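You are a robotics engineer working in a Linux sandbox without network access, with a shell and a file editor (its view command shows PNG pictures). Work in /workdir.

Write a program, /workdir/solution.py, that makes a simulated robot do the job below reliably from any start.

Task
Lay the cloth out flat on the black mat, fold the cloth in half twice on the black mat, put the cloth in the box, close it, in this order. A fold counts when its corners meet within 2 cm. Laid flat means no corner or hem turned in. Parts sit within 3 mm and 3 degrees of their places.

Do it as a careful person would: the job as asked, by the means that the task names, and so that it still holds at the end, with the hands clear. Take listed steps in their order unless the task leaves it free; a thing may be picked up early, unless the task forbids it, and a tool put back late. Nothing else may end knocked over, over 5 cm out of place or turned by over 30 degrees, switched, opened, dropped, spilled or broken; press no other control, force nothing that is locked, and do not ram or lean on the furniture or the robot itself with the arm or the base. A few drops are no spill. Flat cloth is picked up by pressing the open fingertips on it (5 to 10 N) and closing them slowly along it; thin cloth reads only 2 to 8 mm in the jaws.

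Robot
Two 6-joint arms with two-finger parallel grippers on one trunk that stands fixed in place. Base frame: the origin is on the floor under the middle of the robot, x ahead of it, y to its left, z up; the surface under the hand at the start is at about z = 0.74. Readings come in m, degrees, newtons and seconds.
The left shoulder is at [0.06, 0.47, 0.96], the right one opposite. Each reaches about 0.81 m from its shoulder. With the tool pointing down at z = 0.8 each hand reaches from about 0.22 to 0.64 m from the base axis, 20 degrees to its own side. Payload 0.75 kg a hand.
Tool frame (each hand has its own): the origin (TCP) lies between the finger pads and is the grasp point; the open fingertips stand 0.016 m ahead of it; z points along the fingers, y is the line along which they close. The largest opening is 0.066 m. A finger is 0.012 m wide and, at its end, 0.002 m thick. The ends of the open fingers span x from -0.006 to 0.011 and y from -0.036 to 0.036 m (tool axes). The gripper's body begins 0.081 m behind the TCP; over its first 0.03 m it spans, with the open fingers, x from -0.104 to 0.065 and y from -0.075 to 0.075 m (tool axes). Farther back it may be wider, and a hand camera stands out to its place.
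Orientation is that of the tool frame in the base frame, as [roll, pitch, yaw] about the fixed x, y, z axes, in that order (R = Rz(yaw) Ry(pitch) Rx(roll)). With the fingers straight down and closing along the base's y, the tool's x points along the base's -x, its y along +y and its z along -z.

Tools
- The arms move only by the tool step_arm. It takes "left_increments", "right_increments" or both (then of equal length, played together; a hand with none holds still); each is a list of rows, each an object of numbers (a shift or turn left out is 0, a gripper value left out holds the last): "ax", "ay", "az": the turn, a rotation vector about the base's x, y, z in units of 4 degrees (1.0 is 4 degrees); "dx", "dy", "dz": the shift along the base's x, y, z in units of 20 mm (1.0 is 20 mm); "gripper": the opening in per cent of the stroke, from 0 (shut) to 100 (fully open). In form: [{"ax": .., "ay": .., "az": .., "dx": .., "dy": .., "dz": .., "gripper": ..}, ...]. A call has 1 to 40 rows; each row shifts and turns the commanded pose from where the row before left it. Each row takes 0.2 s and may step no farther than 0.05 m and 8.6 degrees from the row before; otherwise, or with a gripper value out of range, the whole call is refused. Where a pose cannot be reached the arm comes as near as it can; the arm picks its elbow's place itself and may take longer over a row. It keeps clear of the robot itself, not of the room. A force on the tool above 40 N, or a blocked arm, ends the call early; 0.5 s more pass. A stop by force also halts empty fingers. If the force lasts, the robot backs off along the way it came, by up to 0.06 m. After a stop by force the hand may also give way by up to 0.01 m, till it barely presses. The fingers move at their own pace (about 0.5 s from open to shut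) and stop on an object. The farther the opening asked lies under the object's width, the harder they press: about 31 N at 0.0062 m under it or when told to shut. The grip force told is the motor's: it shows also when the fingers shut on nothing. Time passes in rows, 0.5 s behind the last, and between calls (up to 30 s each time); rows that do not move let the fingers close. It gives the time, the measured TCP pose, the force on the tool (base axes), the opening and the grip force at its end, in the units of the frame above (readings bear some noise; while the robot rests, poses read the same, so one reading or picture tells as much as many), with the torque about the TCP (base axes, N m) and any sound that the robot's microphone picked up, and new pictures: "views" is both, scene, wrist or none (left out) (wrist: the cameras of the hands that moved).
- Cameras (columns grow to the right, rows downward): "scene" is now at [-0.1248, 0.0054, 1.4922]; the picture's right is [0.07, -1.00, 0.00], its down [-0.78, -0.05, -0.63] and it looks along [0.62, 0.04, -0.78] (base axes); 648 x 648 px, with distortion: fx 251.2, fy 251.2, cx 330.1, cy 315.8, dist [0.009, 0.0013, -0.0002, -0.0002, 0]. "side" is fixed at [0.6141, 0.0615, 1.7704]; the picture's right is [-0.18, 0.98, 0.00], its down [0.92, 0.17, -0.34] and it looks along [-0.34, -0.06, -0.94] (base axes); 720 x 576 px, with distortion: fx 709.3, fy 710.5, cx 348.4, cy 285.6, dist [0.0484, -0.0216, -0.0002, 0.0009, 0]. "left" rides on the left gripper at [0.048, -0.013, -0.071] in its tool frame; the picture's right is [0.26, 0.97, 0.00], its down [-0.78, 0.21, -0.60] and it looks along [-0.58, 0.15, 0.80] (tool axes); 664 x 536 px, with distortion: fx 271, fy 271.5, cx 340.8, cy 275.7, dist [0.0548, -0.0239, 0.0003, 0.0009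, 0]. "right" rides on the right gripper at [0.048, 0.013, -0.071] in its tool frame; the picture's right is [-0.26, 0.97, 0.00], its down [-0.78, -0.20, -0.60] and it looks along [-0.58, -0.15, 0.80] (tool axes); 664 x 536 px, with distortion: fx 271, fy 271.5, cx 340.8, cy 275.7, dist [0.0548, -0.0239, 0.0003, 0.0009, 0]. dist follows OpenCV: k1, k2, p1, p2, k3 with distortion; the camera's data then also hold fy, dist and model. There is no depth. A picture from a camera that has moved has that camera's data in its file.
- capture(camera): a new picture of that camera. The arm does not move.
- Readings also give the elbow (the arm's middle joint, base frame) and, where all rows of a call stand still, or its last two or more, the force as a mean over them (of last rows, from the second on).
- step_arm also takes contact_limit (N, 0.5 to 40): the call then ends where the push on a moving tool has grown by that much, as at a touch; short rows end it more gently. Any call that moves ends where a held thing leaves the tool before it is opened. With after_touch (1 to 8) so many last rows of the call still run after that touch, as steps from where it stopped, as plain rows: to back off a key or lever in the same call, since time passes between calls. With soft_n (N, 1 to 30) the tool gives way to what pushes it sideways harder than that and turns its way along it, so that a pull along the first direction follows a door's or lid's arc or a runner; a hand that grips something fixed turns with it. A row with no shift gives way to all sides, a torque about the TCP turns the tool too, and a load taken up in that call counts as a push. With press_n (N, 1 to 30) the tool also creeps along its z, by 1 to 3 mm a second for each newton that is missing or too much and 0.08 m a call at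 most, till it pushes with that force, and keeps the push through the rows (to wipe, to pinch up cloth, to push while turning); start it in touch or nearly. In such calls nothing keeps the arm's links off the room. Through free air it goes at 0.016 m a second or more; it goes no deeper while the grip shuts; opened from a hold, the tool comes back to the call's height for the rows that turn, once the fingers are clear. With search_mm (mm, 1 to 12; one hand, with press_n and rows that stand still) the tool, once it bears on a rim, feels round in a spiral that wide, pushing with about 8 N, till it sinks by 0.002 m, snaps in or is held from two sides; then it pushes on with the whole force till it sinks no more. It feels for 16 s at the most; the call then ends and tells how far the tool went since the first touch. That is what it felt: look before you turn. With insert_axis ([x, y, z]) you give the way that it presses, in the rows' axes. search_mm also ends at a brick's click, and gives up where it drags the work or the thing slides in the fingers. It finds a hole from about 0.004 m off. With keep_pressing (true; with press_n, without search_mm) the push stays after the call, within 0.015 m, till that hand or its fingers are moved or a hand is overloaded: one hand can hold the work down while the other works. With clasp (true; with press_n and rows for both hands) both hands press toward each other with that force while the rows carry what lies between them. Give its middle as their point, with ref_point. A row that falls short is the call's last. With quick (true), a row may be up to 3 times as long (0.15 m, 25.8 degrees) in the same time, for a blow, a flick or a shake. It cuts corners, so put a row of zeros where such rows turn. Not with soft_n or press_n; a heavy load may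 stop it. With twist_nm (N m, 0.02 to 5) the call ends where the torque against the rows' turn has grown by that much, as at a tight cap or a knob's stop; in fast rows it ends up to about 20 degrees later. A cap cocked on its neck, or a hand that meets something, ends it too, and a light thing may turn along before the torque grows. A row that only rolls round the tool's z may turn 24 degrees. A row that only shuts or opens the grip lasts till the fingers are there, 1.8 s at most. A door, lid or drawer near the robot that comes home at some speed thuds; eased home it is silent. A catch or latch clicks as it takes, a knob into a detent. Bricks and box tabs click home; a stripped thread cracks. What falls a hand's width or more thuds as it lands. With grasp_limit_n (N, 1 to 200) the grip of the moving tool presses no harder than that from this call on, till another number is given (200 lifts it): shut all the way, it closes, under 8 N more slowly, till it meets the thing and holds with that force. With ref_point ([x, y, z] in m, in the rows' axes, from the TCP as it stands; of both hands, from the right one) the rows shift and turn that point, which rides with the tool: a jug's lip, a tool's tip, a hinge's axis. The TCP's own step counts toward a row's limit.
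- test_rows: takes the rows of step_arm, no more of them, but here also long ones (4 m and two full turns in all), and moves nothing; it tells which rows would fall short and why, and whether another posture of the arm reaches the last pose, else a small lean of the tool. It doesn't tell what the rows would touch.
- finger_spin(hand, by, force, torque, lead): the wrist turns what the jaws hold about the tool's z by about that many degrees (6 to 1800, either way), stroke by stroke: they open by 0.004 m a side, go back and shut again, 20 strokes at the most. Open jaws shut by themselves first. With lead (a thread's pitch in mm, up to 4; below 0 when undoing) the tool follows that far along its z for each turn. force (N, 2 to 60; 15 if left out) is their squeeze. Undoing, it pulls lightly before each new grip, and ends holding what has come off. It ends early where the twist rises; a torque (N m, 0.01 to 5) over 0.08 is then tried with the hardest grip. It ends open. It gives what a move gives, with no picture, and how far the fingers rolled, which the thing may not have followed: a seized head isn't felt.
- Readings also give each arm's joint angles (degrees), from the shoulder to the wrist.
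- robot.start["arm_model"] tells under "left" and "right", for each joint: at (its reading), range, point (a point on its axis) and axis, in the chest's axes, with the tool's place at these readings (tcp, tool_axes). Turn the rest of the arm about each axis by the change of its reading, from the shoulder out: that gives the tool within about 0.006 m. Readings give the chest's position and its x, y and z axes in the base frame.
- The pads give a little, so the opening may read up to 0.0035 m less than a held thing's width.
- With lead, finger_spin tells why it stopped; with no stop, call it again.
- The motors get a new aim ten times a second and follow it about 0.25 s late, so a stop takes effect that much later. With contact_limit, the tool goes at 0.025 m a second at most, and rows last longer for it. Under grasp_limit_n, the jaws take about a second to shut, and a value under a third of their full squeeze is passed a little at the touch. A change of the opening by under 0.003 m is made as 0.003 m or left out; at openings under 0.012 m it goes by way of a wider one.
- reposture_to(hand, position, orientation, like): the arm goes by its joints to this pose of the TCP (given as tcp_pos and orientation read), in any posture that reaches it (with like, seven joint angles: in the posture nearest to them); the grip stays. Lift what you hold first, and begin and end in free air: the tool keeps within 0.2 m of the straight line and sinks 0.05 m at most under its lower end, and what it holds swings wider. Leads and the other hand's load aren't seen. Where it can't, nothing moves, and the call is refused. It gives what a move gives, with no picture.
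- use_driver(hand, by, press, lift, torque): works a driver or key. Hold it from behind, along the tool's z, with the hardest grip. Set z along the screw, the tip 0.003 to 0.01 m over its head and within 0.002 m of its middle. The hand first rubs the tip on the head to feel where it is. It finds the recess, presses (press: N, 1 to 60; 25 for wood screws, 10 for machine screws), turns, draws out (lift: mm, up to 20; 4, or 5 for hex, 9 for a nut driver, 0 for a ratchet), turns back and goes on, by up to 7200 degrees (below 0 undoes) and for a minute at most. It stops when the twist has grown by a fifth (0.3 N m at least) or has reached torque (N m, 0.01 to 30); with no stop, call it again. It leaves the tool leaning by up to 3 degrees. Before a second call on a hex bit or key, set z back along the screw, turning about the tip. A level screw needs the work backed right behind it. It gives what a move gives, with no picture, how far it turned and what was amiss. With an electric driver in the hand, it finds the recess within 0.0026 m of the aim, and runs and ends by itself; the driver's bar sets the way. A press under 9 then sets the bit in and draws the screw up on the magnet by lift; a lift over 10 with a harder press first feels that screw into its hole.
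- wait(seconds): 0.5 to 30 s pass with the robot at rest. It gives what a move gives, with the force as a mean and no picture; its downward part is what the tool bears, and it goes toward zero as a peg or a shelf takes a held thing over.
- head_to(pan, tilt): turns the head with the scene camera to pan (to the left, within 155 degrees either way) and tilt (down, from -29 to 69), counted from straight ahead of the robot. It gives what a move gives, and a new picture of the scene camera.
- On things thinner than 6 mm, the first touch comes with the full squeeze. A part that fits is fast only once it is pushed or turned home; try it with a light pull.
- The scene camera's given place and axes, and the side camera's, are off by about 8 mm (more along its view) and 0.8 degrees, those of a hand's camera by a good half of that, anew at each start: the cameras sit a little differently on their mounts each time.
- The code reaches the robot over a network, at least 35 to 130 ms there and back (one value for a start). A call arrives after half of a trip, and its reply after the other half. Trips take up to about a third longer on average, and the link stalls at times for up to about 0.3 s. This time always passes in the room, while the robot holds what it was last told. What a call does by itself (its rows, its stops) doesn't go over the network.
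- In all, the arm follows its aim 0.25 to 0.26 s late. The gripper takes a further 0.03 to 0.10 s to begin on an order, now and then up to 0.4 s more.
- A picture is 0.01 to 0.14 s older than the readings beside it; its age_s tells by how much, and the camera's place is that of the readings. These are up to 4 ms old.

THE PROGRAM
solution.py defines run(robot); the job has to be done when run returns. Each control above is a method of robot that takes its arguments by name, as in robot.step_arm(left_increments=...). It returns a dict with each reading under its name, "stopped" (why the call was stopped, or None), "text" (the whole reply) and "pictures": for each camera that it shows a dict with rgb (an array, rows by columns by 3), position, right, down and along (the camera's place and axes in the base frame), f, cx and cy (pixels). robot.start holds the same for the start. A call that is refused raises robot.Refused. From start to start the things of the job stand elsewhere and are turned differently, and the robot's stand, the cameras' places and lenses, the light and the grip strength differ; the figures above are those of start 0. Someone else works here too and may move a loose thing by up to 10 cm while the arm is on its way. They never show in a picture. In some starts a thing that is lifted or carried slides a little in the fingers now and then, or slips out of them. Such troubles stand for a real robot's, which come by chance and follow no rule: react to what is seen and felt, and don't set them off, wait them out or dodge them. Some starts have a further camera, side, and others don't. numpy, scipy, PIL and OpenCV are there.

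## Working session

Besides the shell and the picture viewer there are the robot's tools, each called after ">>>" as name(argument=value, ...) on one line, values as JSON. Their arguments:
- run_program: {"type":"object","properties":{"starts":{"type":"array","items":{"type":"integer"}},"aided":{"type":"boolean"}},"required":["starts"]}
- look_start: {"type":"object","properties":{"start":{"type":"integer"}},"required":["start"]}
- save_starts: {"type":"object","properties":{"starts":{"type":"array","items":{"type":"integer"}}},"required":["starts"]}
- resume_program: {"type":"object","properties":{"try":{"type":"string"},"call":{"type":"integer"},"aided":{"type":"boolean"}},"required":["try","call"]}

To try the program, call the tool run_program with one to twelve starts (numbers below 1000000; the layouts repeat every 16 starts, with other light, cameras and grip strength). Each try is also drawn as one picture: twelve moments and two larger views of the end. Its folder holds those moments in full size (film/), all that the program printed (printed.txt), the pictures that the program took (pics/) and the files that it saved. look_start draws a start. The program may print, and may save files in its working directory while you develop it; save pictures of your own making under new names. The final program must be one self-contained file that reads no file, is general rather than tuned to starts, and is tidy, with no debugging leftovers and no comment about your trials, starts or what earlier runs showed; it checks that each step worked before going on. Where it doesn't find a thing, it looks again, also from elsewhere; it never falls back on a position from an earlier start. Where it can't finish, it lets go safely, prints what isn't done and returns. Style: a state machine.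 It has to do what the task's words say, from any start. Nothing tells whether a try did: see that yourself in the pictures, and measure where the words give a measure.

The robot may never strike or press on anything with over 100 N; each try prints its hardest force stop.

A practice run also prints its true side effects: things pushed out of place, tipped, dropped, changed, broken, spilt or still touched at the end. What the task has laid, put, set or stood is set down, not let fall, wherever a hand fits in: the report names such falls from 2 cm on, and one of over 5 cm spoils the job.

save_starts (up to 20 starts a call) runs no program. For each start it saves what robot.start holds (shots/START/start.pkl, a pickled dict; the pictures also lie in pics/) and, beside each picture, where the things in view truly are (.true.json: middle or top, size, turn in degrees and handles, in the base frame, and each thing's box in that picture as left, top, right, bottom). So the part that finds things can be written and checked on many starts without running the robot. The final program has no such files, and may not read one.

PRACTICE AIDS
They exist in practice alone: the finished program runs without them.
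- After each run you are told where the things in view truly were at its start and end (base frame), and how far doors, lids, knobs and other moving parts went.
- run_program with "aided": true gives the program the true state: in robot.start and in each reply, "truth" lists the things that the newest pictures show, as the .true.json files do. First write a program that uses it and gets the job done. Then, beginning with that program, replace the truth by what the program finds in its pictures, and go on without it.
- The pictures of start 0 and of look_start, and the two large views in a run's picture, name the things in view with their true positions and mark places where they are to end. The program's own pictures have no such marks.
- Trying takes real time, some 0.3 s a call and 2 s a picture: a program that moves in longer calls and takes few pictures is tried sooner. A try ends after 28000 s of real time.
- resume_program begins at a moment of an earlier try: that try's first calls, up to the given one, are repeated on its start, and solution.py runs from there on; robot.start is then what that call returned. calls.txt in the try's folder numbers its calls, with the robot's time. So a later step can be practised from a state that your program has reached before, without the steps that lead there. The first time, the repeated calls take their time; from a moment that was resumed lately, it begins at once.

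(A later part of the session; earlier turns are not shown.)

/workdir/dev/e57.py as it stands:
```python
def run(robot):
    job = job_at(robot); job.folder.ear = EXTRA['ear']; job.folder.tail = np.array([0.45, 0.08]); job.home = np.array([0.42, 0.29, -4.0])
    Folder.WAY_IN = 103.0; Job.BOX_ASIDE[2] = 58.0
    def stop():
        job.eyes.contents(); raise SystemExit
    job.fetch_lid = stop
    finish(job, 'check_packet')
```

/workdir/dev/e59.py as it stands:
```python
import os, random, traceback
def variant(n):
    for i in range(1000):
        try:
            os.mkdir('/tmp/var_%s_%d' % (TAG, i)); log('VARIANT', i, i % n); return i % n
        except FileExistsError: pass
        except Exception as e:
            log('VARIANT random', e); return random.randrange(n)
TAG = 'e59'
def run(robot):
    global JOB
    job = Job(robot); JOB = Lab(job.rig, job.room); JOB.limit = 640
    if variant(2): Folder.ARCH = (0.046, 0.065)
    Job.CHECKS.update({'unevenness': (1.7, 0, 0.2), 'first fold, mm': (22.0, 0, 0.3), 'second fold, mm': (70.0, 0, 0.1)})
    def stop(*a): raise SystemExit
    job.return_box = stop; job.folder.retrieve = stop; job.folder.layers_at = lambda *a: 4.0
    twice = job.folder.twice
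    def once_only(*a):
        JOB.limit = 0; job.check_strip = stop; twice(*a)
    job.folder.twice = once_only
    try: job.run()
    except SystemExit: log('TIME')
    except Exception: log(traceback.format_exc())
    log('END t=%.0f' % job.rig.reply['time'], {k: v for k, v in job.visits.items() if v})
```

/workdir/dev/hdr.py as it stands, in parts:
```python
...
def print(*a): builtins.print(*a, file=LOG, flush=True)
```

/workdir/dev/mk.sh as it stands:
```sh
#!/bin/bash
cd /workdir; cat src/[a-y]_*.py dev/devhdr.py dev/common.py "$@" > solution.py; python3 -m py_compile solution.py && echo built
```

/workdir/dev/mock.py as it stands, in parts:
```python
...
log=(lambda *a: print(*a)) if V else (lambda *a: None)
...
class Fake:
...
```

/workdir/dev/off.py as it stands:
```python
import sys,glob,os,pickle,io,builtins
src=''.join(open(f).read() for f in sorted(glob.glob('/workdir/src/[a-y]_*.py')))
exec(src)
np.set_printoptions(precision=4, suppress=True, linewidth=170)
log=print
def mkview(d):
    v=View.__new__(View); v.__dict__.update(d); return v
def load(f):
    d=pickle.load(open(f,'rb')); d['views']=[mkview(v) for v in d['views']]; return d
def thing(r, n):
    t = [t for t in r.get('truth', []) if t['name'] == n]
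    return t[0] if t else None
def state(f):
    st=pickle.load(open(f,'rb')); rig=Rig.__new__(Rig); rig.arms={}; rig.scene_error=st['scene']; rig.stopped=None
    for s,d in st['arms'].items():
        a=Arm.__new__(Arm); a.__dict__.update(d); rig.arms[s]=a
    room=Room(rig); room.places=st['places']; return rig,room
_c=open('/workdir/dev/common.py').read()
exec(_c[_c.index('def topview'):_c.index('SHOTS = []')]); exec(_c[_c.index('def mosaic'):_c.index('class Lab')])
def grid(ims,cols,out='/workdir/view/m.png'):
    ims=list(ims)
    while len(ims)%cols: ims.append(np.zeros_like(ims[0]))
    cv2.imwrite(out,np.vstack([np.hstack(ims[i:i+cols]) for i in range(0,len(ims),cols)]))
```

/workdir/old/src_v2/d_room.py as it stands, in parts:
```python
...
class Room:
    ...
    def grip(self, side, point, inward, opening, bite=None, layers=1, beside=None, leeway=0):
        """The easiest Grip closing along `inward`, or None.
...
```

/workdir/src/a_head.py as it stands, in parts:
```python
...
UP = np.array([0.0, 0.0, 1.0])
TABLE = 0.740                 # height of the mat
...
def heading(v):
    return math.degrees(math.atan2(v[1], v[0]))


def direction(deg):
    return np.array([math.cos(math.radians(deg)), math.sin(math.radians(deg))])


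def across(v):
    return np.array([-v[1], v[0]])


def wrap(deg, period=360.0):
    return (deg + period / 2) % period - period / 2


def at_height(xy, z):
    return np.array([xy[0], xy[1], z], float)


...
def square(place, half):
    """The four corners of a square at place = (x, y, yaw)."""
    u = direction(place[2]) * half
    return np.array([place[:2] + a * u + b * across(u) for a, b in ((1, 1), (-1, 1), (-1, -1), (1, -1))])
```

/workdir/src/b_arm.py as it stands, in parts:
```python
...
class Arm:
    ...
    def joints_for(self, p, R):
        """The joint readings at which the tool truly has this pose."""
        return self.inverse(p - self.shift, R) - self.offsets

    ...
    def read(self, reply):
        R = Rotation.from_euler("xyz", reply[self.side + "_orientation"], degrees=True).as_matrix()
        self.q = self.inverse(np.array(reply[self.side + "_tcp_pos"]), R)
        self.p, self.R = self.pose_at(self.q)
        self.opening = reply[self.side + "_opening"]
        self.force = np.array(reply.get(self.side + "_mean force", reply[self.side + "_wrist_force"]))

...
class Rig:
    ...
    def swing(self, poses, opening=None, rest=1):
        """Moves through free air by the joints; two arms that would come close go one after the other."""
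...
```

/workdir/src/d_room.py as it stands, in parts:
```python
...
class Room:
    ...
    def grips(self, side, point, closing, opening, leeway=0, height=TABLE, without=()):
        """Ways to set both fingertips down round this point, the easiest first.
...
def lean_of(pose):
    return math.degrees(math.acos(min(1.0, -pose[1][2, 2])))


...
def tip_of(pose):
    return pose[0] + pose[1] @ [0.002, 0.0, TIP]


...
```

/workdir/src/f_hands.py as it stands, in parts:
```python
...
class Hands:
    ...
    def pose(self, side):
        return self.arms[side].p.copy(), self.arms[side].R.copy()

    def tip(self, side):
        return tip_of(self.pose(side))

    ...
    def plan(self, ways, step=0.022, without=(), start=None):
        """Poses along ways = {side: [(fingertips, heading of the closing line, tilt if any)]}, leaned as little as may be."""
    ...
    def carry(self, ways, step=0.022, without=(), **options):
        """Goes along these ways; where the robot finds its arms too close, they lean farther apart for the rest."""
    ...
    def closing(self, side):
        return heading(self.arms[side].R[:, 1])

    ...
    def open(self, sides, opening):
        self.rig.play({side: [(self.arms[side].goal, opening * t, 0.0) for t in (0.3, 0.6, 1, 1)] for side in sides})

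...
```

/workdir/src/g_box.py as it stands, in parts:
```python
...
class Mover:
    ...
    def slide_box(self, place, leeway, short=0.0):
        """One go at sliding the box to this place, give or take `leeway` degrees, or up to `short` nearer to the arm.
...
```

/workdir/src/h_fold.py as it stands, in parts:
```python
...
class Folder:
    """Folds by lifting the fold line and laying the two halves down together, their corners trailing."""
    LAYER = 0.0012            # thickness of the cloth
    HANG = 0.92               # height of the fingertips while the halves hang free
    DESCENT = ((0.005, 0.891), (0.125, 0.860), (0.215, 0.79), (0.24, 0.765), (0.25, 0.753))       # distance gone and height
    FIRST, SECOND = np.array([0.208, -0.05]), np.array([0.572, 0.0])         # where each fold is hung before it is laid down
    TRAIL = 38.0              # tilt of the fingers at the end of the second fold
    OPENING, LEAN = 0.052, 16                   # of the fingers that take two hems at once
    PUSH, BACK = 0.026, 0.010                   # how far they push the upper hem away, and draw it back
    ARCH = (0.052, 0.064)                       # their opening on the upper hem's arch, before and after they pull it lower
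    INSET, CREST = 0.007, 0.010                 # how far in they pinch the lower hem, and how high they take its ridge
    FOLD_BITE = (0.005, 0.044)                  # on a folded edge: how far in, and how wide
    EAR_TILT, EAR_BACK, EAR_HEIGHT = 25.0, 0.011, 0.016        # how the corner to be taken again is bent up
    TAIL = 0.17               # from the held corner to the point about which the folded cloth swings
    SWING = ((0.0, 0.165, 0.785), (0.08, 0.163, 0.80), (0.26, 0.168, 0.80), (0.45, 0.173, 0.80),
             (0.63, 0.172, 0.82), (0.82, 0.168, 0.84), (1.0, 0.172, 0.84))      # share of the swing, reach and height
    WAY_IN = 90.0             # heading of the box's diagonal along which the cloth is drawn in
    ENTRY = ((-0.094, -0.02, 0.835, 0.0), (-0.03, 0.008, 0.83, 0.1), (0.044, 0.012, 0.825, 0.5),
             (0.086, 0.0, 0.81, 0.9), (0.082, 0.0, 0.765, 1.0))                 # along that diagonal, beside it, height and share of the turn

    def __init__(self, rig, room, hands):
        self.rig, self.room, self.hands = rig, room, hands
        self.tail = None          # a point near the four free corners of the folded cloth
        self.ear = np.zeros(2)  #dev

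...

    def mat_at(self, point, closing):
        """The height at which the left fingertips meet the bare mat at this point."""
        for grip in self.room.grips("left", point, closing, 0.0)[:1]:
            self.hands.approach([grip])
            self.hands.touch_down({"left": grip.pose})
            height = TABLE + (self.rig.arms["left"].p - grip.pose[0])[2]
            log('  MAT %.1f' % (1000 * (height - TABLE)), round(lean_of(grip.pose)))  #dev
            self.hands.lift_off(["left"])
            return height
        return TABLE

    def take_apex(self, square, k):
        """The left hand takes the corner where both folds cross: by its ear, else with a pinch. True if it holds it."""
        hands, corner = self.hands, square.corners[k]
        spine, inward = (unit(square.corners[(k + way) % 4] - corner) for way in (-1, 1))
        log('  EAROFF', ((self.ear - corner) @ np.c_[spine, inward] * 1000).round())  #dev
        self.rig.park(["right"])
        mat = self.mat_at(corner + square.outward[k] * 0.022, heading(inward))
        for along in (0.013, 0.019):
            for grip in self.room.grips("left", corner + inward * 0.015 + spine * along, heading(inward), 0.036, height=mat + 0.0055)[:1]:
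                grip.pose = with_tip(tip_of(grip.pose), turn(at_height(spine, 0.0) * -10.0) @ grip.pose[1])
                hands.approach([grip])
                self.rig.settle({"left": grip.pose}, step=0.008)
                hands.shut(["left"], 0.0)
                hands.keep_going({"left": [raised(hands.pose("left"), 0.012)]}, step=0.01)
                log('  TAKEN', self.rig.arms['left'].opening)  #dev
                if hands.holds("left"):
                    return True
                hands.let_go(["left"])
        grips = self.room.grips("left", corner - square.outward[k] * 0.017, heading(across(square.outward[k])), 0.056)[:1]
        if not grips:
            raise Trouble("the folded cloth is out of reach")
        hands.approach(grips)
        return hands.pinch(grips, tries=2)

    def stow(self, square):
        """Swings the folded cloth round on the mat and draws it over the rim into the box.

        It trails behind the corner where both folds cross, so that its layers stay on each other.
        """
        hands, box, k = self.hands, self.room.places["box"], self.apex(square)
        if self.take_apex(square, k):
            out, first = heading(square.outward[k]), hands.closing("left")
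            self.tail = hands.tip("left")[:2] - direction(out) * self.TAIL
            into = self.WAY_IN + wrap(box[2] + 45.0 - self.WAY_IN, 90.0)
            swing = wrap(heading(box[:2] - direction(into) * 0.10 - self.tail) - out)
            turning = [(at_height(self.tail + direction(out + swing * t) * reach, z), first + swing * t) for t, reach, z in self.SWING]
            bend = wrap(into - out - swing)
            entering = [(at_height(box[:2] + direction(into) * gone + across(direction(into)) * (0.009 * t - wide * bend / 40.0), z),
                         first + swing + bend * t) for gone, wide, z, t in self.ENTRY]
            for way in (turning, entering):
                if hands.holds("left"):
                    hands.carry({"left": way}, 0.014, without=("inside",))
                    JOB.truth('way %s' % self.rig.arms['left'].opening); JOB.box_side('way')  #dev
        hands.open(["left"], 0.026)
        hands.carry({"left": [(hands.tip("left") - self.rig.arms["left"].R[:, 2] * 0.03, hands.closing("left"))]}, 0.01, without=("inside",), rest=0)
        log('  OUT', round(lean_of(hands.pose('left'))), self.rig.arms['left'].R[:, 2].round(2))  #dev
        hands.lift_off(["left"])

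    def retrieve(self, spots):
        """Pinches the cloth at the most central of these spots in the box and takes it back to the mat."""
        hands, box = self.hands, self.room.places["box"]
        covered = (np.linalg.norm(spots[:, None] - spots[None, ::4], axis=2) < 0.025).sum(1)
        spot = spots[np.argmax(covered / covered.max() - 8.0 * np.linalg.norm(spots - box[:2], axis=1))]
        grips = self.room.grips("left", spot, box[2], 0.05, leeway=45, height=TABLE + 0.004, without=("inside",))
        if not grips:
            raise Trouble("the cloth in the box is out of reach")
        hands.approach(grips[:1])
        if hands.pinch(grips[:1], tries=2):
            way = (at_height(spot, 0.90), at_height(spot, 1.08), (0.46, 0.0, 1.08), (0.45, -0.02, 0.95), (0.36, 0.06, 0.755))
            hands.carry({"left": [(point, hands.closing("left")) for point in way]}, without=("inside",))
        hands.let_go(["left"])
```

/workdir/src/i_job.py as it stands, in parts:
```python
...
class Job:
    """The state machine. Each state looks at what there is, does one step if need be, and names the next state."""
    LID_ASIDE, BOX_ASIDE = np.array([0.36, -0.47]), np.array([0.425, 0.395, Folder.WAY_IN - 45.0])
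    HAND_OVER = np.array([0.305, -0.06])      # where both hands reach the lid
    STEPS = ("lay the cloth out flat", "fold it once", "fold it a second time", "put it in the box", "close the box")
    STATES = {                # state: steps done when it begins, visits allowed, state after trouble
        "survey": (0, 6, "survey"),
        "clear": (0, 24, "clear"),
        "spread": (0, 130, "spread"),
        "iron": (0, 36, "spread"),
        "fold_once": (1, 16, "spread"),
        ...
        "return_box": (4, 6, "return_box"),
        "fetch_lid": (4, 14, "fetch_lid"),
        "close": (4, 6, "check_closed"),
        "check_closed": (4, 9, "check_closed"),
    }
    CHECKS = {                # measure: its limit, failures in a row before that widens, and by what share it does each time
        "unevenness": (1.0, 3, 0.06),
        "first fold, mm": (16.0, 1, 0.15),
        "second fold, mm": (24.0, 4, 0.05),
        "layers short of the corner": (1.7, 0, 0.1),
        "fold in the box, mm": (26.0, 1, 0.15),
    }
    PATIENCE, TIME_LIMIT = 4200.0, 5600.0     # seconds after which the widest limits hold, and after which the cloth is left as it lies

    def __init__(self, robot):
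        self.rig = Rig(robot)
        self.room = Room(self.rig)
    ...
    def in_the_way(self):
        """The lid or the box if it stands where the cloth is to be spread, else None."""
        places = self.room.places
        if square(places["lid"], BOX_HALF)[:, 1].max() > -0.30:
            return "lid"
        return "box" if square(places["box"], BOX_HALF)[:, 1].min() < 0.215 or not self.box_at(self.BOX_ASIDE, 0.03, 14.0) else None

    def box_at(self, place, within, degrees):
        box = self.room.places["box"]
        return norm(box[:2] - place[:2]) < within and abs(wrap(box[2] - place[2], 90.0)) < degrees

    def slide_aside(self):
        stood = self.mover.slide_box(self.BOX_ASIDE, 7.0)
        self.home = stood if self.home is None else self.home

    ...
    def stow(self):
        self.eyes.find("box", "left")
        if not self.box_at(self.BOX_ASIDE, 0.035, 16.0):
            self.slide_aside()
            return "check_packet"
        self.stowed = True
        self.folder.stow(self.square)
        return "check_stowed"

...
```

View /workdir/view/m.png

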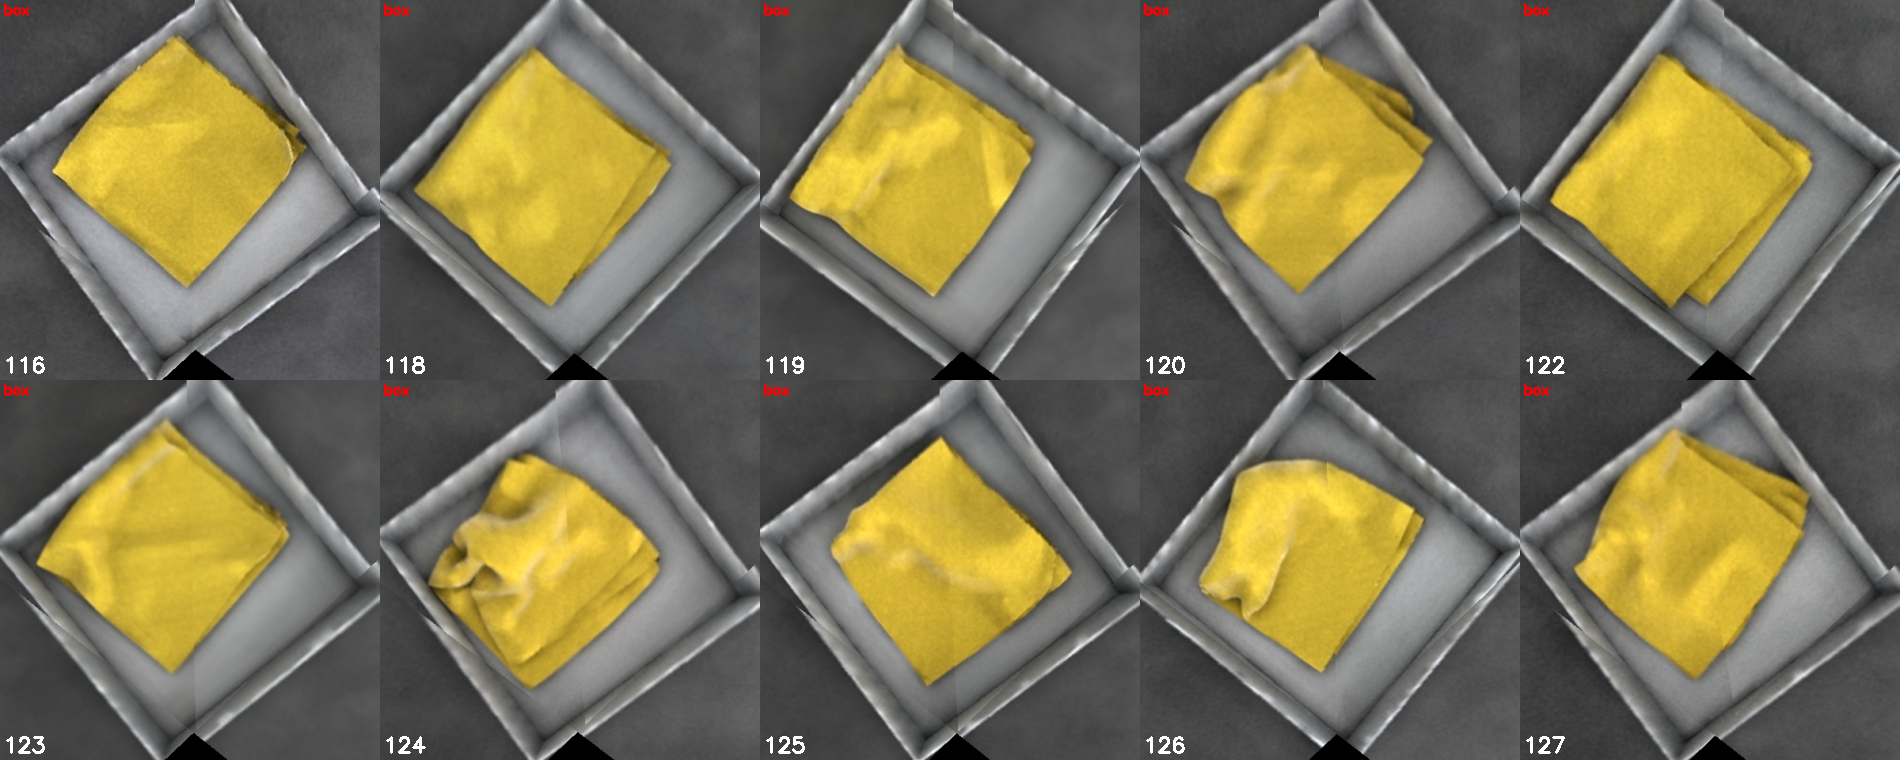

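```bash
cd /workdir; python3 - <<'P'
p='src/h_fold.py'; s=open(p).read()
s=s.replace("WAY_IN = 90.0  ","WAY_IN = 103.0 ").replace("ARCH = (0.052, 0.064)","ARCH = (0.050, 0.065)")
old=s[s.index('        hands.open(["left"], 0.026)'):s.index('    def retrieve')]
s=s.replace(old,'''        hands.open(["left"], 0.026)
        out = hands.tip("left") - self.rig.arms["left"].R[:, 2] * 0.03
        hands.carry({"left": [(out + UP * rise, hands.closing("left")) for rise in (0.0, 0.08)]}, 0.015, without=("inside",), rest=0)
        log('  OUT', round(lean_of(hands.pose('left'))), self.rig.arms['left'].R[:, 2].round(2), round(hands.closing('left')))  #dev

''')
open(p,'w').write(s)
p='src/i_job.py'; s=open(p).read()
s=s.replace("np.array([0.425, 0.395, Folder.WAY_IN - 45.0])","np.array([0.42, 0.39, Folder.WAY_IN - 45.0])")
s=s.replace("self.box_at(self.BOX_ASIDE, 0.03, 14.0)","self.box_at(self.BOX_ASIDE, 0.025, 8.0)").replace("slide_box(self.BOX_ASIDE, 7.0)","slide_box(self.BOX_ASIDE, 1.0)").replace("self.box_at(self.BOX_ASIDE, 0.035, 16.0)","self.box_at(self.BOX_ASIDE, 0.03, 11.0)")
s=s.replace('"second fold, mm": (24.0, 4, 0.05)','"second fold, mm": (19.0, 2, 0.08)')
open(p,'w').write(s)
P
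sed -e "s/e59/e60/; s/JOB.limit = 640/JOB.limit = 560/; s/    if variant(2): .*/    if variant(2): Folder.ENTRY = tuple((a, b, z + dz, t) for (a, b, z, t), dz in zip(Folder.ENTRY, (0.025, 0.03, 0.025, 0.01, 0.0)))/" dev/e59.py > dev/e60.py; tail -16 dev/e60.py; nproc
for n in 0 1 2 3 4 5 6 7 8 9 10 11 12 13 14 15; do (OMP_NUM_THREADS=1 python3 dev/mock.py "[$n]" v 2>&1 | grep -E "margin|Trouble|OUT|^   t=|Error|Gave" | sort -u | cut -c1-110 | tr '\n' ' ' | sed "s/^/$n /"; echo ) & done; wait
```

```text
TAG = 'e60'
def run(robot):
    global JOB
    job = Job(robot); JOB = Lab(job.rig, job.room); JOB.limit = 560
    if variant(2): Folder.ENTRY = tuple((a, b, z + dz, t) for (a, b, z, t), dz in zip(Folder.ENTRY, (0.025, 0.03, 0.025, 0.01, 0.0)))
    Job.CHECKS.update({'unevenness': (1.7, 0, 0.2), 'first fold, mm': (22.0, 0, 0.3), 'second fold, mm': (70.0, 0, 0.1)})
    def stop(*a): raise SystemExit
    job.return_box = stop; job.folder.retrieve = stop; job.folder.layers_at = lambda *a: 4.0
    twice = job.folder.twice
    def once_only(*a):
        JOB.limit = 0; job.check_strip = stop; twice(*a)
    job.folder.twice = once_only
    try: job.run()
    except SystemExit: log('TIME')
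    except Exception: log(traceback.format_exc())
    log('END t=%.0f' % job.rig.reply['time'], {k: v for k, v in job.visits.items() if v})
2
3    t=801 box off 0 -3 {'clear': 3, 'spread': 7, 'iron': 3, 'fold_once': 2, 'check_strip': 2, 'fold_twice': 2,    OUT 20 [ 0.19  0.29 -0.94] -102   OUT 21 [ 0.2   0.29 -0.94] -102 
15    t=803 box off 0 3 {'clear': 3, 'spread': 7, 'iron': 3, 'fold_once': 2, 'check_strip': 2, 'fold_twice': 2, '   OUT 22 [ 0.21  0.3  -0.93] -104 
2    t=801 box off 0 3 {'clear': 3, 'spread': 7, 'iron': 3, 'fold_once': 2, 'check_strip': 2, 'fold_twice': 2, '   OUT 22 [ 0.21  0.3  -0.93] -104 
7    t=801 box off 0 -3 {'clear': 3, 'spread': 7, 'iron': 3, 'fold_once': 2, 'check_strip': 2, 'fold_twice': 2,    OUT 21 [ 0.2   0.29 -0.94] -102 
10    t=811 box off 0 -3 {'clear': 3, 'spread': 7, 'iron': 3, 'fold_once': 2, 'check_strip': 2, 'fold_twice': 2,    OUT 21 [ 0.2   0.29 -0.94] -102   OUT 23 [ 0.23  0.31 -0.92] -106 
14    t=1045 box off 0 -3 {'clear': 3, 'spread': 9, 'iron': 4, 'fold_once': 3, 'check_strip': 3, 'fold_twice': 3,   OUT 21 [ 0.2   0.29 -0.94] -102 
6    t=803 box off 0 3 {'clear': 3, 'spread': 7, 'iron': 3, 'fold_once': 2, 'check_strip': 2, 'fold_twice': 2, '   OUT 22 [ 0.21  0.3  -0.93] -104 
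11    t=1035 box off 0 3 {'clear': 3, 'spread': 9, 'iron': 4, 'fold_once': 3, 'check_strip': 3, 'fold_twice': 3,    OUT 22 [ 0.21  0.3  -0.93] -104 
4    t=804 box off 0 -3 {'clear': 3, 'spread': 7, 'iron': 3, 'fold_once': 2, 'check_strip': 2, 'fold_twice': 2,    OUT 21 [ 0.2   0.29 -0.94] -102 
12    t=802 box off 0 3 {'clear': 3, 'spread': 7, 'iron': 3, 'fold_once': 2, 'check_strip': 2, 'fold_twice': 2, '   OUT 22 [ 0.21  0.3  -0.93] -104 
0    t=802 box off 0 -3 {'clear': 3, 'spread': 7, 'iron': 3, 'fold_once': 2, 'check_strip': 2, 'fold_twice': 2,    OUT 21 [ 0.2   0.29 -0.93] -103   OUT 21 [ 0.2   0.29 -0.94] -102 
1    t=802 box off 0 3 {'clear': 3, 'spread': 7, 'iron': 3, 'fold_once': 2, 'check_strip': 2, 'fold_twice': 2, '   OUT 22 [ 0.21  0.3  -0.93] -104 
9    t=808 box off 0 -3 {'clear': 3, 'spread': 7, 'iron': 3, 'fold_once': 2, 'check_strip': 2, 'fold_twice': 2,    OUT 21 [ 0.19  0.29 -0.94] -102   OUT 21 [ 0.2   0.29 -0.94] -102 
8    t=804 box off 0 -3 {'clear': 3, 'spread': 7, 'iron': 3, 'fold_once': 2, 'check_strip': 2, 'fold_twice': 2,    OUT 21 [ 0.2   0.29 -0.94] -102   OUT 21 [ 0.21  0.3  -0.93] -104 
5    t=806 box off 0 3 {'clear': 3, 'spread': 7, 'iron': 3, 'fold_once': 2, 'check_strip': 2, 'fold_twice': 2, '   OUT 22 [ 0.21  0.3  -0.93] -104 
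13    t=1052 box off 0 -3 {'clear': 4, 'spread': 9, 'iron': 4, 'fold_once': 3, 'check_strip': 3, 'fold_twice': 3,   OUT 21 [ 0.2   0.29 -0.93] -103   OUT 21 [ 0.2   0.29 -0.94] -102 
```

```bash
cd /workdir; sed -n 1,148p src/b_arm.py; grep -n "def hand_axes" -A6 src/a_head.py
```

```text
# ---------------------------------------------------------------- arms

class Arm:
    """Kinematics of one arm, with its calibration and the state of its soft joints.

    Joints (degrees): waist, shoulder, elbow, forearm roll, wrist pitch, wrist roll.
    """
    LOW = np.array([-110.0, -60.0, 20.0, -80.0, 10.0, -165.0])
    HIGH = np.array([110.0, 77.5, 150.0, 80.0, 118.0, 165.0])
    BAND = np.array([0.15, 0.25, 0.36, 0.10, 0.15, 0.12])       # half the dead band of friction
    LOADED = np.array([0.0, 0.66, 0.0, 0.0, 0.0, 0.0])          # and how it grows with the joint's deflection
    GIVE = np.array([0.8, 0.25, 0.23, 3.0, 0.9, 3.0])           # degrees per N m
    BALLS = np.array([(0.0, y, -0.085, 0.033) for y in (-0.05, -0.025, 0.0, 0.025, 0.05)]
                     + [(x, 0.0, -0.118, 0.033) for x in (-0.08, -0.05)] + [(0.045, 0.0, -0.076, 0.024)]
                     + [(0.0, 0.0, z, 0.036) for z in (-0.13, -0.165, -0.2)]
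                     + [(0.0, y, z, r) for y in (-0.024, 0.024) for z, r in ((-0.045, 0.030), (-0.005, 0.021))])

    def __init__(self, side, start):
        model = start["arm_model"][side]
        points = np.array(model["point"])
        self.side = side
        self.shoulder = points[1] + np.array(start["chest position"])
        self.upper = norm(points[3] - points[1])
        self.fore = norm(points[5] - points[3])
        self.hand = norm(model["tcp"] - points[5])
        self.offsets = np.zeros(6)          # true minus read joint angles
        self.shift = np.zeros(3)            # true minus given place of the arm's foot
        self.slack = np.zeros(6)            # where each joint stands in its dead band, -1 to 1
        self.read(start)
        self.rebase()
        picture = start["pictures"][side]
        p, R = self.forward(self.q)
        self.lens = picture
        self.given_mount = (R.T @ (np.array(picture["position"]) - p), R.T @ camera_axes(picture))
        self.mount = self.given_mount

    def correct(self, errors):
        """Takes joint offsets (degrees), the camera's shift and turn (mm, degrees) and the foot's shift (mm)."""
        position, axes = self.given_mount
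        self.offsets = errors[:6]
        self.mount = (position + axes @ errors[6:9] / 1000, axes @ turn(errors[9:12]))
        self.shift = errors[12:15] / 1000

    def frames(self, q):
        a = rot_z(q[0]) @ rot_y(q[1])
        b = a @ rot_y(q[2])
        c = b @ rot_z(q[3])
        R = c @ rot_y(q[4]) @ rot_z(q[5])
        elbow = self.shoulder + a[:, 2] * self.upper
        wrist = elbow + b[:, 2] * self.fore
        axes = np.array([UP, a[:, 1], a[:, 1], b[:, 2], c[:, 1], R[:, 2]])
        points = np.array([self.shoulder, self.shoulder, elbow, wrist, wrist, wrist])
        return wrist + R[:, 2] * self.hand, R, axes, points

    def forward(self, q):
        return self.frames(q)[:2]

    def inverse(self, p, R):
        w = p - R[:, 2] * self.hand - self.shoulder
        cos = (w @ w - self.upper ** 2 - self.fore ** 2) / (2 * self.upper * self.fore)
        elbow = math.acos(min(1.0, max(-1.0, cos)))
        shoulder = math.atan2(math.hypot(w[0], w[1]), w[2]) - math.atan2(
            self.fore * math.sin(elbow), self.upper + self.fore * math.cos(elbow))
        waist, shoulder, elbow = heading(w), math.degrees(shoulder), math.degrees(elbow)
        W = (rot_z(waist) @ rot_y(shoulder + elbow)).T @ R
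        wrist = (math.atan2(W[1, 2], W[0, 2]), math.acos(min(1.0, max(-1.0, W[2, 2]))),
                 math.atan2(W[2, 1], -W[2, 0]))
        return np.r_[waist, shoulder, elbow, np.degrees(wrist)]

    def joints_for(self, p, R):
        """The joint readings at which the tool truly has this pose."""
        return self.inverse(p - self.shift, R) - self.offsets

    def pose_at(self, q):
        """The true pose of the tool at these joint readings."""
        p, R = self.forward(q + self.offsets)
        return p + self.shift, R

    def margin(self, p, R):
        """Degrees left to the nearest joint limit; below zero where the pose is out of reach."""
        q = self.joints_for(p, R)
        return float(min((q - self.LOW).min(), (self.HIGH - q).min()))

    def strain(self, p, R, roll):
        """By how many degrees, or for the reach millimetres, this pose comes too near to each limit, coming from this wrist roll."""
        q = self.joints_for(p, R)
        q[5] = roll + wrap(q[5] - roll)
        w = p - self.shift - R[:, 2] * self.hand - self.shoulder
        wrist = np.array([w[2], norm(w[:2])])
        elbow = self.upper * direction(min(self.HIGH[1] + self.offsets[1] - 4.0, heading(wrist) - 14.0))
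        return [*np.delete(self.LOW + 3.0 - q, 2), *np.delete(q - self.HIGH + 3.0, 1), 1000 * (norm(wrist - elbow) - self.fore)]

    @staticmethod
    def sag(q):
        a, b, c = np.sin(np.radians([q[1], q[1] + q[2], q[1] + q[2] + q[4]]))
        return np.array([0.0, 0.85 * a + 0.95 * b, 0.28 * b, 0.0, 0.2 * c, 0.0])

    def read(self, reply):
        R = Rotation.from_euler("xyz", reply[self.side + "_orientation"], degrees=True).as_matrix()
        self.q = self.inverse(np.array(reply[self.side + "_tcp_pos"]), R)
        self.p, self.R = self.pose_at(self.q)
        self.opening = reply[self.side + "_opening"]
        self.force = np.array(reply.get(self.side + "_mean force", reply[self.side + "_wrist_force"]))

    def aim_for(self, q, push):
        """The motors' aim that brings the joints to q and presses down there."""
        p, _, axes, points = self.frames(q)
        bend = self.GIVE * np.einsum("ij,ij->i", np.cross(points - p, UP * push), axes) - self.sag(q)
        return q + bend + (self.BAND + self.LOADED * np.abs(bend)) * self.slack

    def rebase(self):
        """The motors' aim follows from where the arm has come to rest."""
        self.goal = self.q.copy()
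        self.aim = self.aim_for(self.q, 0.0)

    def rows(self, path):
        """Rows for step_arm along (joints, opening, push) steps, made good for sag and friction."""
        rows = []
        p0, R0 = self.forward(self.aim)
        for q, opening, push in path:
            moving = np.abs(q - self.goal) > 0.04
            self.slack = np.where(moving, np.sign(q - self.goal), self.slack)
            self.goal = np.where(moving, q, self.goal)
            self.aim = self.aim_for(q, push)
            p1, R1 = self.forward(self.aim)
            shift, twist = (p1 - p0) / 0.02, turn_vector(R1 @ R0.T) / 4.0
            shift *= min(1.0, 2.45 / max(norm(shift), 1e-9))
            twist *= min(1.0, 2.1 / max(norm(twist), 1e-9))
            p0, R0 = p0 + shift * 0.02, turn(twist * 4.0) @ R0
            row = dict(zip(("dx", "dy", "dz", "ax", "ay", "az"), map(float, np.r_[shift, twist].round(6))))
            if opening is not None:
                row["gripper"] = float(np.clip(100.0 * opening / STROKE, 0.0, 100.0))
            rows.append(row)
        self.aim = self.inverse(p0, R0)
        return rows

    def balls(self, pose):
        """Balls (x, y, z, radius) that hold the hand and the forearm."""
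        joints = self.frames(self.inverse(*pose))[3]
        forearm = np.c_[np.linspace(joints[2], joints[3], 7), np.full(7, 0.042)]
        return np.vstack([np.c_[pose[0] + self.BALLS[:, :3] @ pose[1].T, self.BALLS[:, 3]], forearm])

    def camera_pose(self, q):
        p, R = self.pose_at(q)
        return p + R @ self.mount[0], R @ self.mount[1]


85:def hand_axes(closing, lean=0.0):
86-    """Fingers down, closing along the heading `closing`, leaned about that line."""
87-    return rot_z(closing - 90.0) @ rot_y(180.0 - lean)
88-
89-
90-def square(place, half):
91-    """The four corners of a square at place = (x, y, yaw)."""
```

```bash
cd /workdir; cat > dev/t_stow.py <<'P'
import sys,json
src=open('/workdir/dev/mock.py').read().split("for n in eval")[0]
sys.argv=['x','0']; exec(src)
W=Fake(0); SEQ=[]; JOBJ=job=Job(W); W.state='stow'; F=job.folder; arm=job.rig.arms['left']
for flip in (0,180):
  for way,bx in ((103,0.42),):
    box=job.room.places['box']=np.array([bx,0.39,way-45.0]); job.room.places['lid']=np.array([0.36,-0.47,0])
    tip=np.array([0.314,-0.054]); gs=job.room.grips('left',tip,0.0,0.036,height=TABLE+0.0055)
    print([(round(g.closing),round(lean_of(g.pose)),round(g.cost)) for g in gs[:12]])
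    g=[g for g in gs if abs(wrap(g.closing-flip))<5]
    if not g: print('no grip',flip); continue
    g=g[0]; out,first=-135.0,g.closing
    tail=tip-direction(out)*F.TAIL; into=way; swing=wrap(heading(box[:2]-direction(into)*0.10-tail)-out)
    turning=[(at_height(tail+direction(out+swing*t)*reach,z),first+swing*t) for t,reach,z in F.SWING]
    bend=wrap(into-out-swing)
    entering=[(at_height(box[:2]+direction(into)*gone+across(direction(into))*(0.009*t-wide*bend/40.0),z),first+swing+bend*t) for gone,wide,z,t in F.ENTRY]
    print('flip',flip,'swing',swing,'bend',bend, arm.joints_for(*g.pose).round())
    try:
        r=job.hands.plan({'left':turning+entering},0.03,('inside',),{'left':g.pose})['left']
        for p in r[::2]+r[-1:]: print(tip_of(p).round(3),round(heading(p[1][:,1])),p[1][:,2].round(2),arm.joints_for(*p).round())
    except Trouble as e: print(e)
P
python3 dev/t_stow.py
```

```text
[(0, 0, 2), (0, 6, 8), (180, 0, 10), (0, 12, 14), (180, 6, 16), (0, 18, 20), (180, 12, 22), (0, 24, 26), (180, 18, 28), (0, 30, 32), (180, 24, 34), (0, 36, 38)]
flip 0 swing -137.09668787161235 bend 15.096687871612403 [-64.  75.  31.  -0.  75.  26.]
[ 0.316 -0.052  0.765] 0 [ 0. -0. -1.] [-64.  73.  31.  -0.  76.  26.]
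[ 0.308 -0.038  0.792] -4 [-0.1  -0.06 -0.99] [-62.  65.  41.  -7.  74.  34.]
[ 0.293 -0.012  0.8  ] -12 [-0.07 -0.07 -1.  ] [-62.  56.  57.  -6.  66.  42.]
[0.281 0.013 0.8  ] -26 [-0. -0. -1.] [-64.  52.  65.  -0.  64.  51.]
[0.268 0.039 0.8  ] -36 [-0. -0. -1.] [-64.  47.  74.  -0.  59.  61.]
[0.268 0.07  0.8  ] -46 [-0. -0. -1.] [-63.  42.  83.  -0.  55.  73.]
[0.268 0.101 0.8  ] -56 [-0. -0. -1.] [-61.  38.  90.  -0.  52.  86.]
[0.276 0.129 0.804] -67 [-0. -0. -1.] [-58.  34.  95.  -0.  50.  99.]
[0.29  0.154 0.812] -76 [-0.  0. -1.] [-54.  32.  98.  -0.  50. 112.]
[0.305 0.18  0.82 ] -86 [-0.  0. -1.] [-50.  29. 101.  -0.  50. 126.]
[0.331 0.196 0.828] -97 [-0.  0. -1.] [-45.  29.  99.  -0.  52. 141.]
[0.357 0.213 0.836] -107 [-0.  0. -1.] [-41.  29.  97.  -0.  54. 156.]
[0.384 0.225 0.84 ] -113 [ 0.03  0.04 -1.  ] [-39.  30.  94.   4.  56. 162.]
[0.412 0.231 0.84 ] -117 [ 0.12  0.11 -0.99] [-39.  33.  90.  11.  56. 162.]
[0.441 0.238 0.84 ] -121 [ 0.22  0.16 -0.96] [-39.  35.  89.  19.  54. 162.]
[0.434 0.297 0.835] -123 [ 0.28  0.19 -0.94] [-34.  28. 101.  26.  46. 162.]
[0.43  0.34  0.832] -123 [ 0.32  0.2  -0.93] [-30.  25. 109.  31.  40. 162.]
[0.423 0.385 0.828] -122 [ 0.33  0.22 -0.92] [-24.  21. 115.  35.  36. 162.]
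[0.41  0.433 0.825] -119 [ 0.32  0.25 -0.91] [-18.  19. 121.  38.  32. 162.]
[0.393 0.472 0.81 ] -117 [ 0.3   0.25 -0.92] [-11.  18. 126.  41.  27. 162.]
[0.393 0.468 0.765] -117 [ 0.24  0.2  -0.95] [ -9.  27. 124.  40.  22. 162.]
[0.393 0.468 0.765] -117 [ 0.24  0.2  -0.95] [ -9.  27. 124.  40.  22. 162.]
[(0, 0, 2), (0, 6, 8), (180, 0, 10), (0, 12, 14), (180, 6, 16), (0, 18, 20), (180, 12, 22), (0, 24, 26), (180, 18, 28), (0, 30, 32), (180, 24, 34), (0, 36, 38)]
flip 180 swing -137.09668787161235 bend 15.096687871612403 [ -64.   73.   33.    0.   73. -154.]
[ 0.316 -0.052  0.765] 180 [ 0.  0. -1.] [ -64.   71.   34.    0.   75. -154.]
[ 0.308 -0.038  0.792] 176 [-0.08 -0.06 -1.  ] [ -62.   63.   44.   -6.   72. -146.]
[ 0.293 -0.012  0.8  ] 167 [-0.04 -0.06 -1.  ] [ -63.   55.   58.   -4.   65. -138.]
[0.281 0.013 0.8  ] 154 [ 0.  0. -1.] [ -64.   51.   66.    0.   63. -128.]
[0.268 0.039 0.8  ] 144 [ 0.  0. -1.] [ -64.   46.   75.    0.   59. -118.]
[0.268 0.07  0.8  ] 134 [ 0.  0. -1.] [ -62.   42.   83.    0.   55. -106.]
[0.268 0.101 0.8  ] 124 [ 0.  0. -1.] [-60.  38.  90.   0.  52. -94.]
[0.276 0.129 0.804] 113 [ 0.  0. -1.] [-57.  35.  95.   0.  50. -81.]
[0.29  0.154 0.812] 104 [ 0.  0. -1.] [-54.  32.  98.   0.  50. -67.]
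[0.305 0.18  0.82 ] 94 [ 0. -0. -1.] [-50.  29. 100.   0.  50. -53.]
[0.331 0.196 0.828] 83 [ 0. -0. -1.] [-45.  29.  98.   0.  52. -38.]
[0.357 0.213 0.836] 73 [ 0. -0. -1.] [-41.  29.  96.   0.  54. -24.]
[0.384 0.225 0.84 ] 63 [ 0. -0. -1.] [-37.  31.  92.  -0.  56. -10.]
[0.412 0.231 0.84 ] 53 [ 0. -0. -1.] [-34.  34.  87.  -0.  58.   3.]
[0.441 0.238 0.84 ] 43 [ 0. -0. -1.] [-31.  37.  82.  -0.  61.  16.]
[0.434 0.297 0.835] 43 [ 0. -0. -1.] [-25.  33.  91.  -0.  56.  22.]
[0.43  0.34  0.832] 44 [ 0. -0. -1.] [-20.  30.  96.  -0.  54.  27.]
[0.423 0.385 0.828] 46 [ 0. -0. -1.] [-13.  27. 101.  -0.  51.  30.]
[0.41  0.433 0.825] 50 [ 0. -0. -1.] [ -6.  25. 106.  -0.  49.  33.]
[0.393 0.472 0.81 ] 56 [ 0. -0. -1.] [  0.  24. 112.  -0.  45.  34.]
[0.393 0.468 0.765] 58 [ 0. -0. -1.] [ -1.  31. 113.  -0.  36.  31.]
[0.393 0.468 0.765] 58 [ 0. -0. -1.] [ -1.  31. 113.  -0.  36.  31.]
```

```bash
cd /workdir; python3 - <<'P'
p='src/h_fold.py'; s=open(p).read()
s=s.replace("WAY_IN = 103.0 ","WAY_IN = 92.0  ")
s=s.replace('''    def mat_at(self, point, closing):''','''    def wound_up(self, point, closing, opening, height=TABLE):
        """The easiest grip of the left hand, if any, by choice one that leaves the wrist free for the swing."""
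        grips = self.room.grips("left", point, closing, opening, 15, height)
        return sorted(grips, key=lambda grip: self.rig.arms["left"].joints_for(*grip.pose)[5] > -60.0)[:1]

    def mat_at(self, point, closing):''')
s=s.replace('''for grip in self.room.grips("left", point, closing, 0.0)[:1]:''','''for grip in self.wound_up(point, closing, 0.0):''')
s=s.replace('''self.room.grips("left", corner + inward * 0.015 + spine * along, heading(inward), 0.036, height=mat + 0.0055)[:1]:''','''self.wound_up(corner + inward * 0.015 + spine * along, heading(inward), 0.036, mat + 0.0055):''')
s=s.replace('''self.room.grips("left", corner - square.outward[k] * 0.017, heading(across(square.outward[k])), 0.056)[:1]''','''self.wound_up(corner - square.outward[k] * 0.017, heading(across(square.outward[k])), 0.056)''')
s=s.replace("log('  TAKEN', self.rig.arms['left'].opening)","log('  TAKEN', self.rig.arms['left'].opening, round(hands.closing('left')), round(heading(inward)), round(self.rig.arms['left'].q[5]))")
open(p,'w').write(s)
p='src/i_job.py'; s=open(p).read()
s=s.replace("np.array([0.42, 0.39, Folder.WAY_IN - 45.0])","np.array([0.42, 0.395, Folder.WAY_IN - 45.0])")
open(p,'w').write(s)
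P
for n in 0 1 5 10; do (OMP_NUM_THREADS=1 python3 dev/mock.py "[$n]" v 2>&1 | grep -E "margin|Trouble|OUT|TAKEN|MAT|^   t=|Error|Gave" | sort -u | cut -c1-90 | tr '\n' ' ' | sed "s/^/$n /"; echo ) & done; wait; dev/mk.sh dev/e60.py
```

```text
1    t=797 box off 0 3 {'clear': 3, 'spread': 7, 'iron': 3, 'fold_once': 2, 'check_strip': 2   MAT 0.7 12   MAT 1.4 6   OUT 0 [-0. -0. -1.] 46   TAKEN 0.003 178 -2 -158   TAKEN 0.003 180 0 -160 
10    t=806 box off 0 -3 {'clear': 3, 'spread': 7, 'iron': 3, 'fold_once': 2, 'check_strip':    MAT 0.7 12   MAT 1.4 6   OUT 0 [-0. -0. -1.] 48   TAKEN 0.003 -177 3 -162   TAKEN 0.003 178 -2 -157 
5    t=801 box off 0 0 {'clear': 3, 'spread': 7, 'iron': 3, 'fold_once': 2, 'check_strip': 2   MAT 0.7 12   MAT 1.4 6   OUT 0 [-0. -0. -1.] 47   TAKEN 0.003 178 -2 -158   TAKEN 0.003 180 0 -160 
0    t=798 box off 0 -3 {'clear': 3, 'spread': 7, 'iron': 3, 'fold_once': 2, 'check_strip':    MAT 0.7 12   MAT 1.4 6   OUT 0 [-0. -0. -1.] 48   TAKEN 0.003 -176 4 -164   TAKEN 0.003 178 -2 -158 
built
```

```bash
cd /workdir; python3 - <<'P'
p='src/h_fold.py'; s=open(p).read()
s=s.replace('''self.room.grips("left", point, closing, opening, 15, height)
        return sorted(grips, key=lambda grip: self.rig.arms["left"].joints_for(*grip.pose)[5] > -60.0)[:1]''','''self.room.grips("left", point, closing - 5.0, opening, 15, height)
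        return sorted(grips, key=lambda grip: not -156.0 < self.rig.arms["left"].joints_for(*grip.pose)[5] < -60.0)[:1]''')
open(p,'w').write(s)
P
for n in 0 5; do (OMP_NUM_THREADS=1 python3 dev/mock.py "[$n]" v 2>&1 | grep -E "margin|Trouble|OUT|TAKEN|MAT|^   t=|Error|Gave" | sort -u | cut -c1-90 | tr '\n' ' ' | sed "s/^/$n /"; echo ) & done; wait; dev/mk.sh dev/e60.py
```

```text
5    t=801 box off 0 0 {'clear': 3, 'spread': 7, 'iron': 3, 'fold_once': 2, 'check_strip': 2   MAT 0.7 12   MAT 1.4 6   OUT 0 [-0. -0. -1.] 42   TAKEN 0.003 173 -2 -152   TAKEN 0.003 175 0 -154 
0    t=799 box off 0 -3 {'clear': 3, 'spread': 7, 'iron': 3, 'fold_once': 2, 'check_strip':    MAT 0.7 12   MAT 1.4 6   OUT 0 [-0. -0. -1.] 43   TAKEN 0.003 173 -2 -152   TAKEN 0.003 179 4 -158 
built
```

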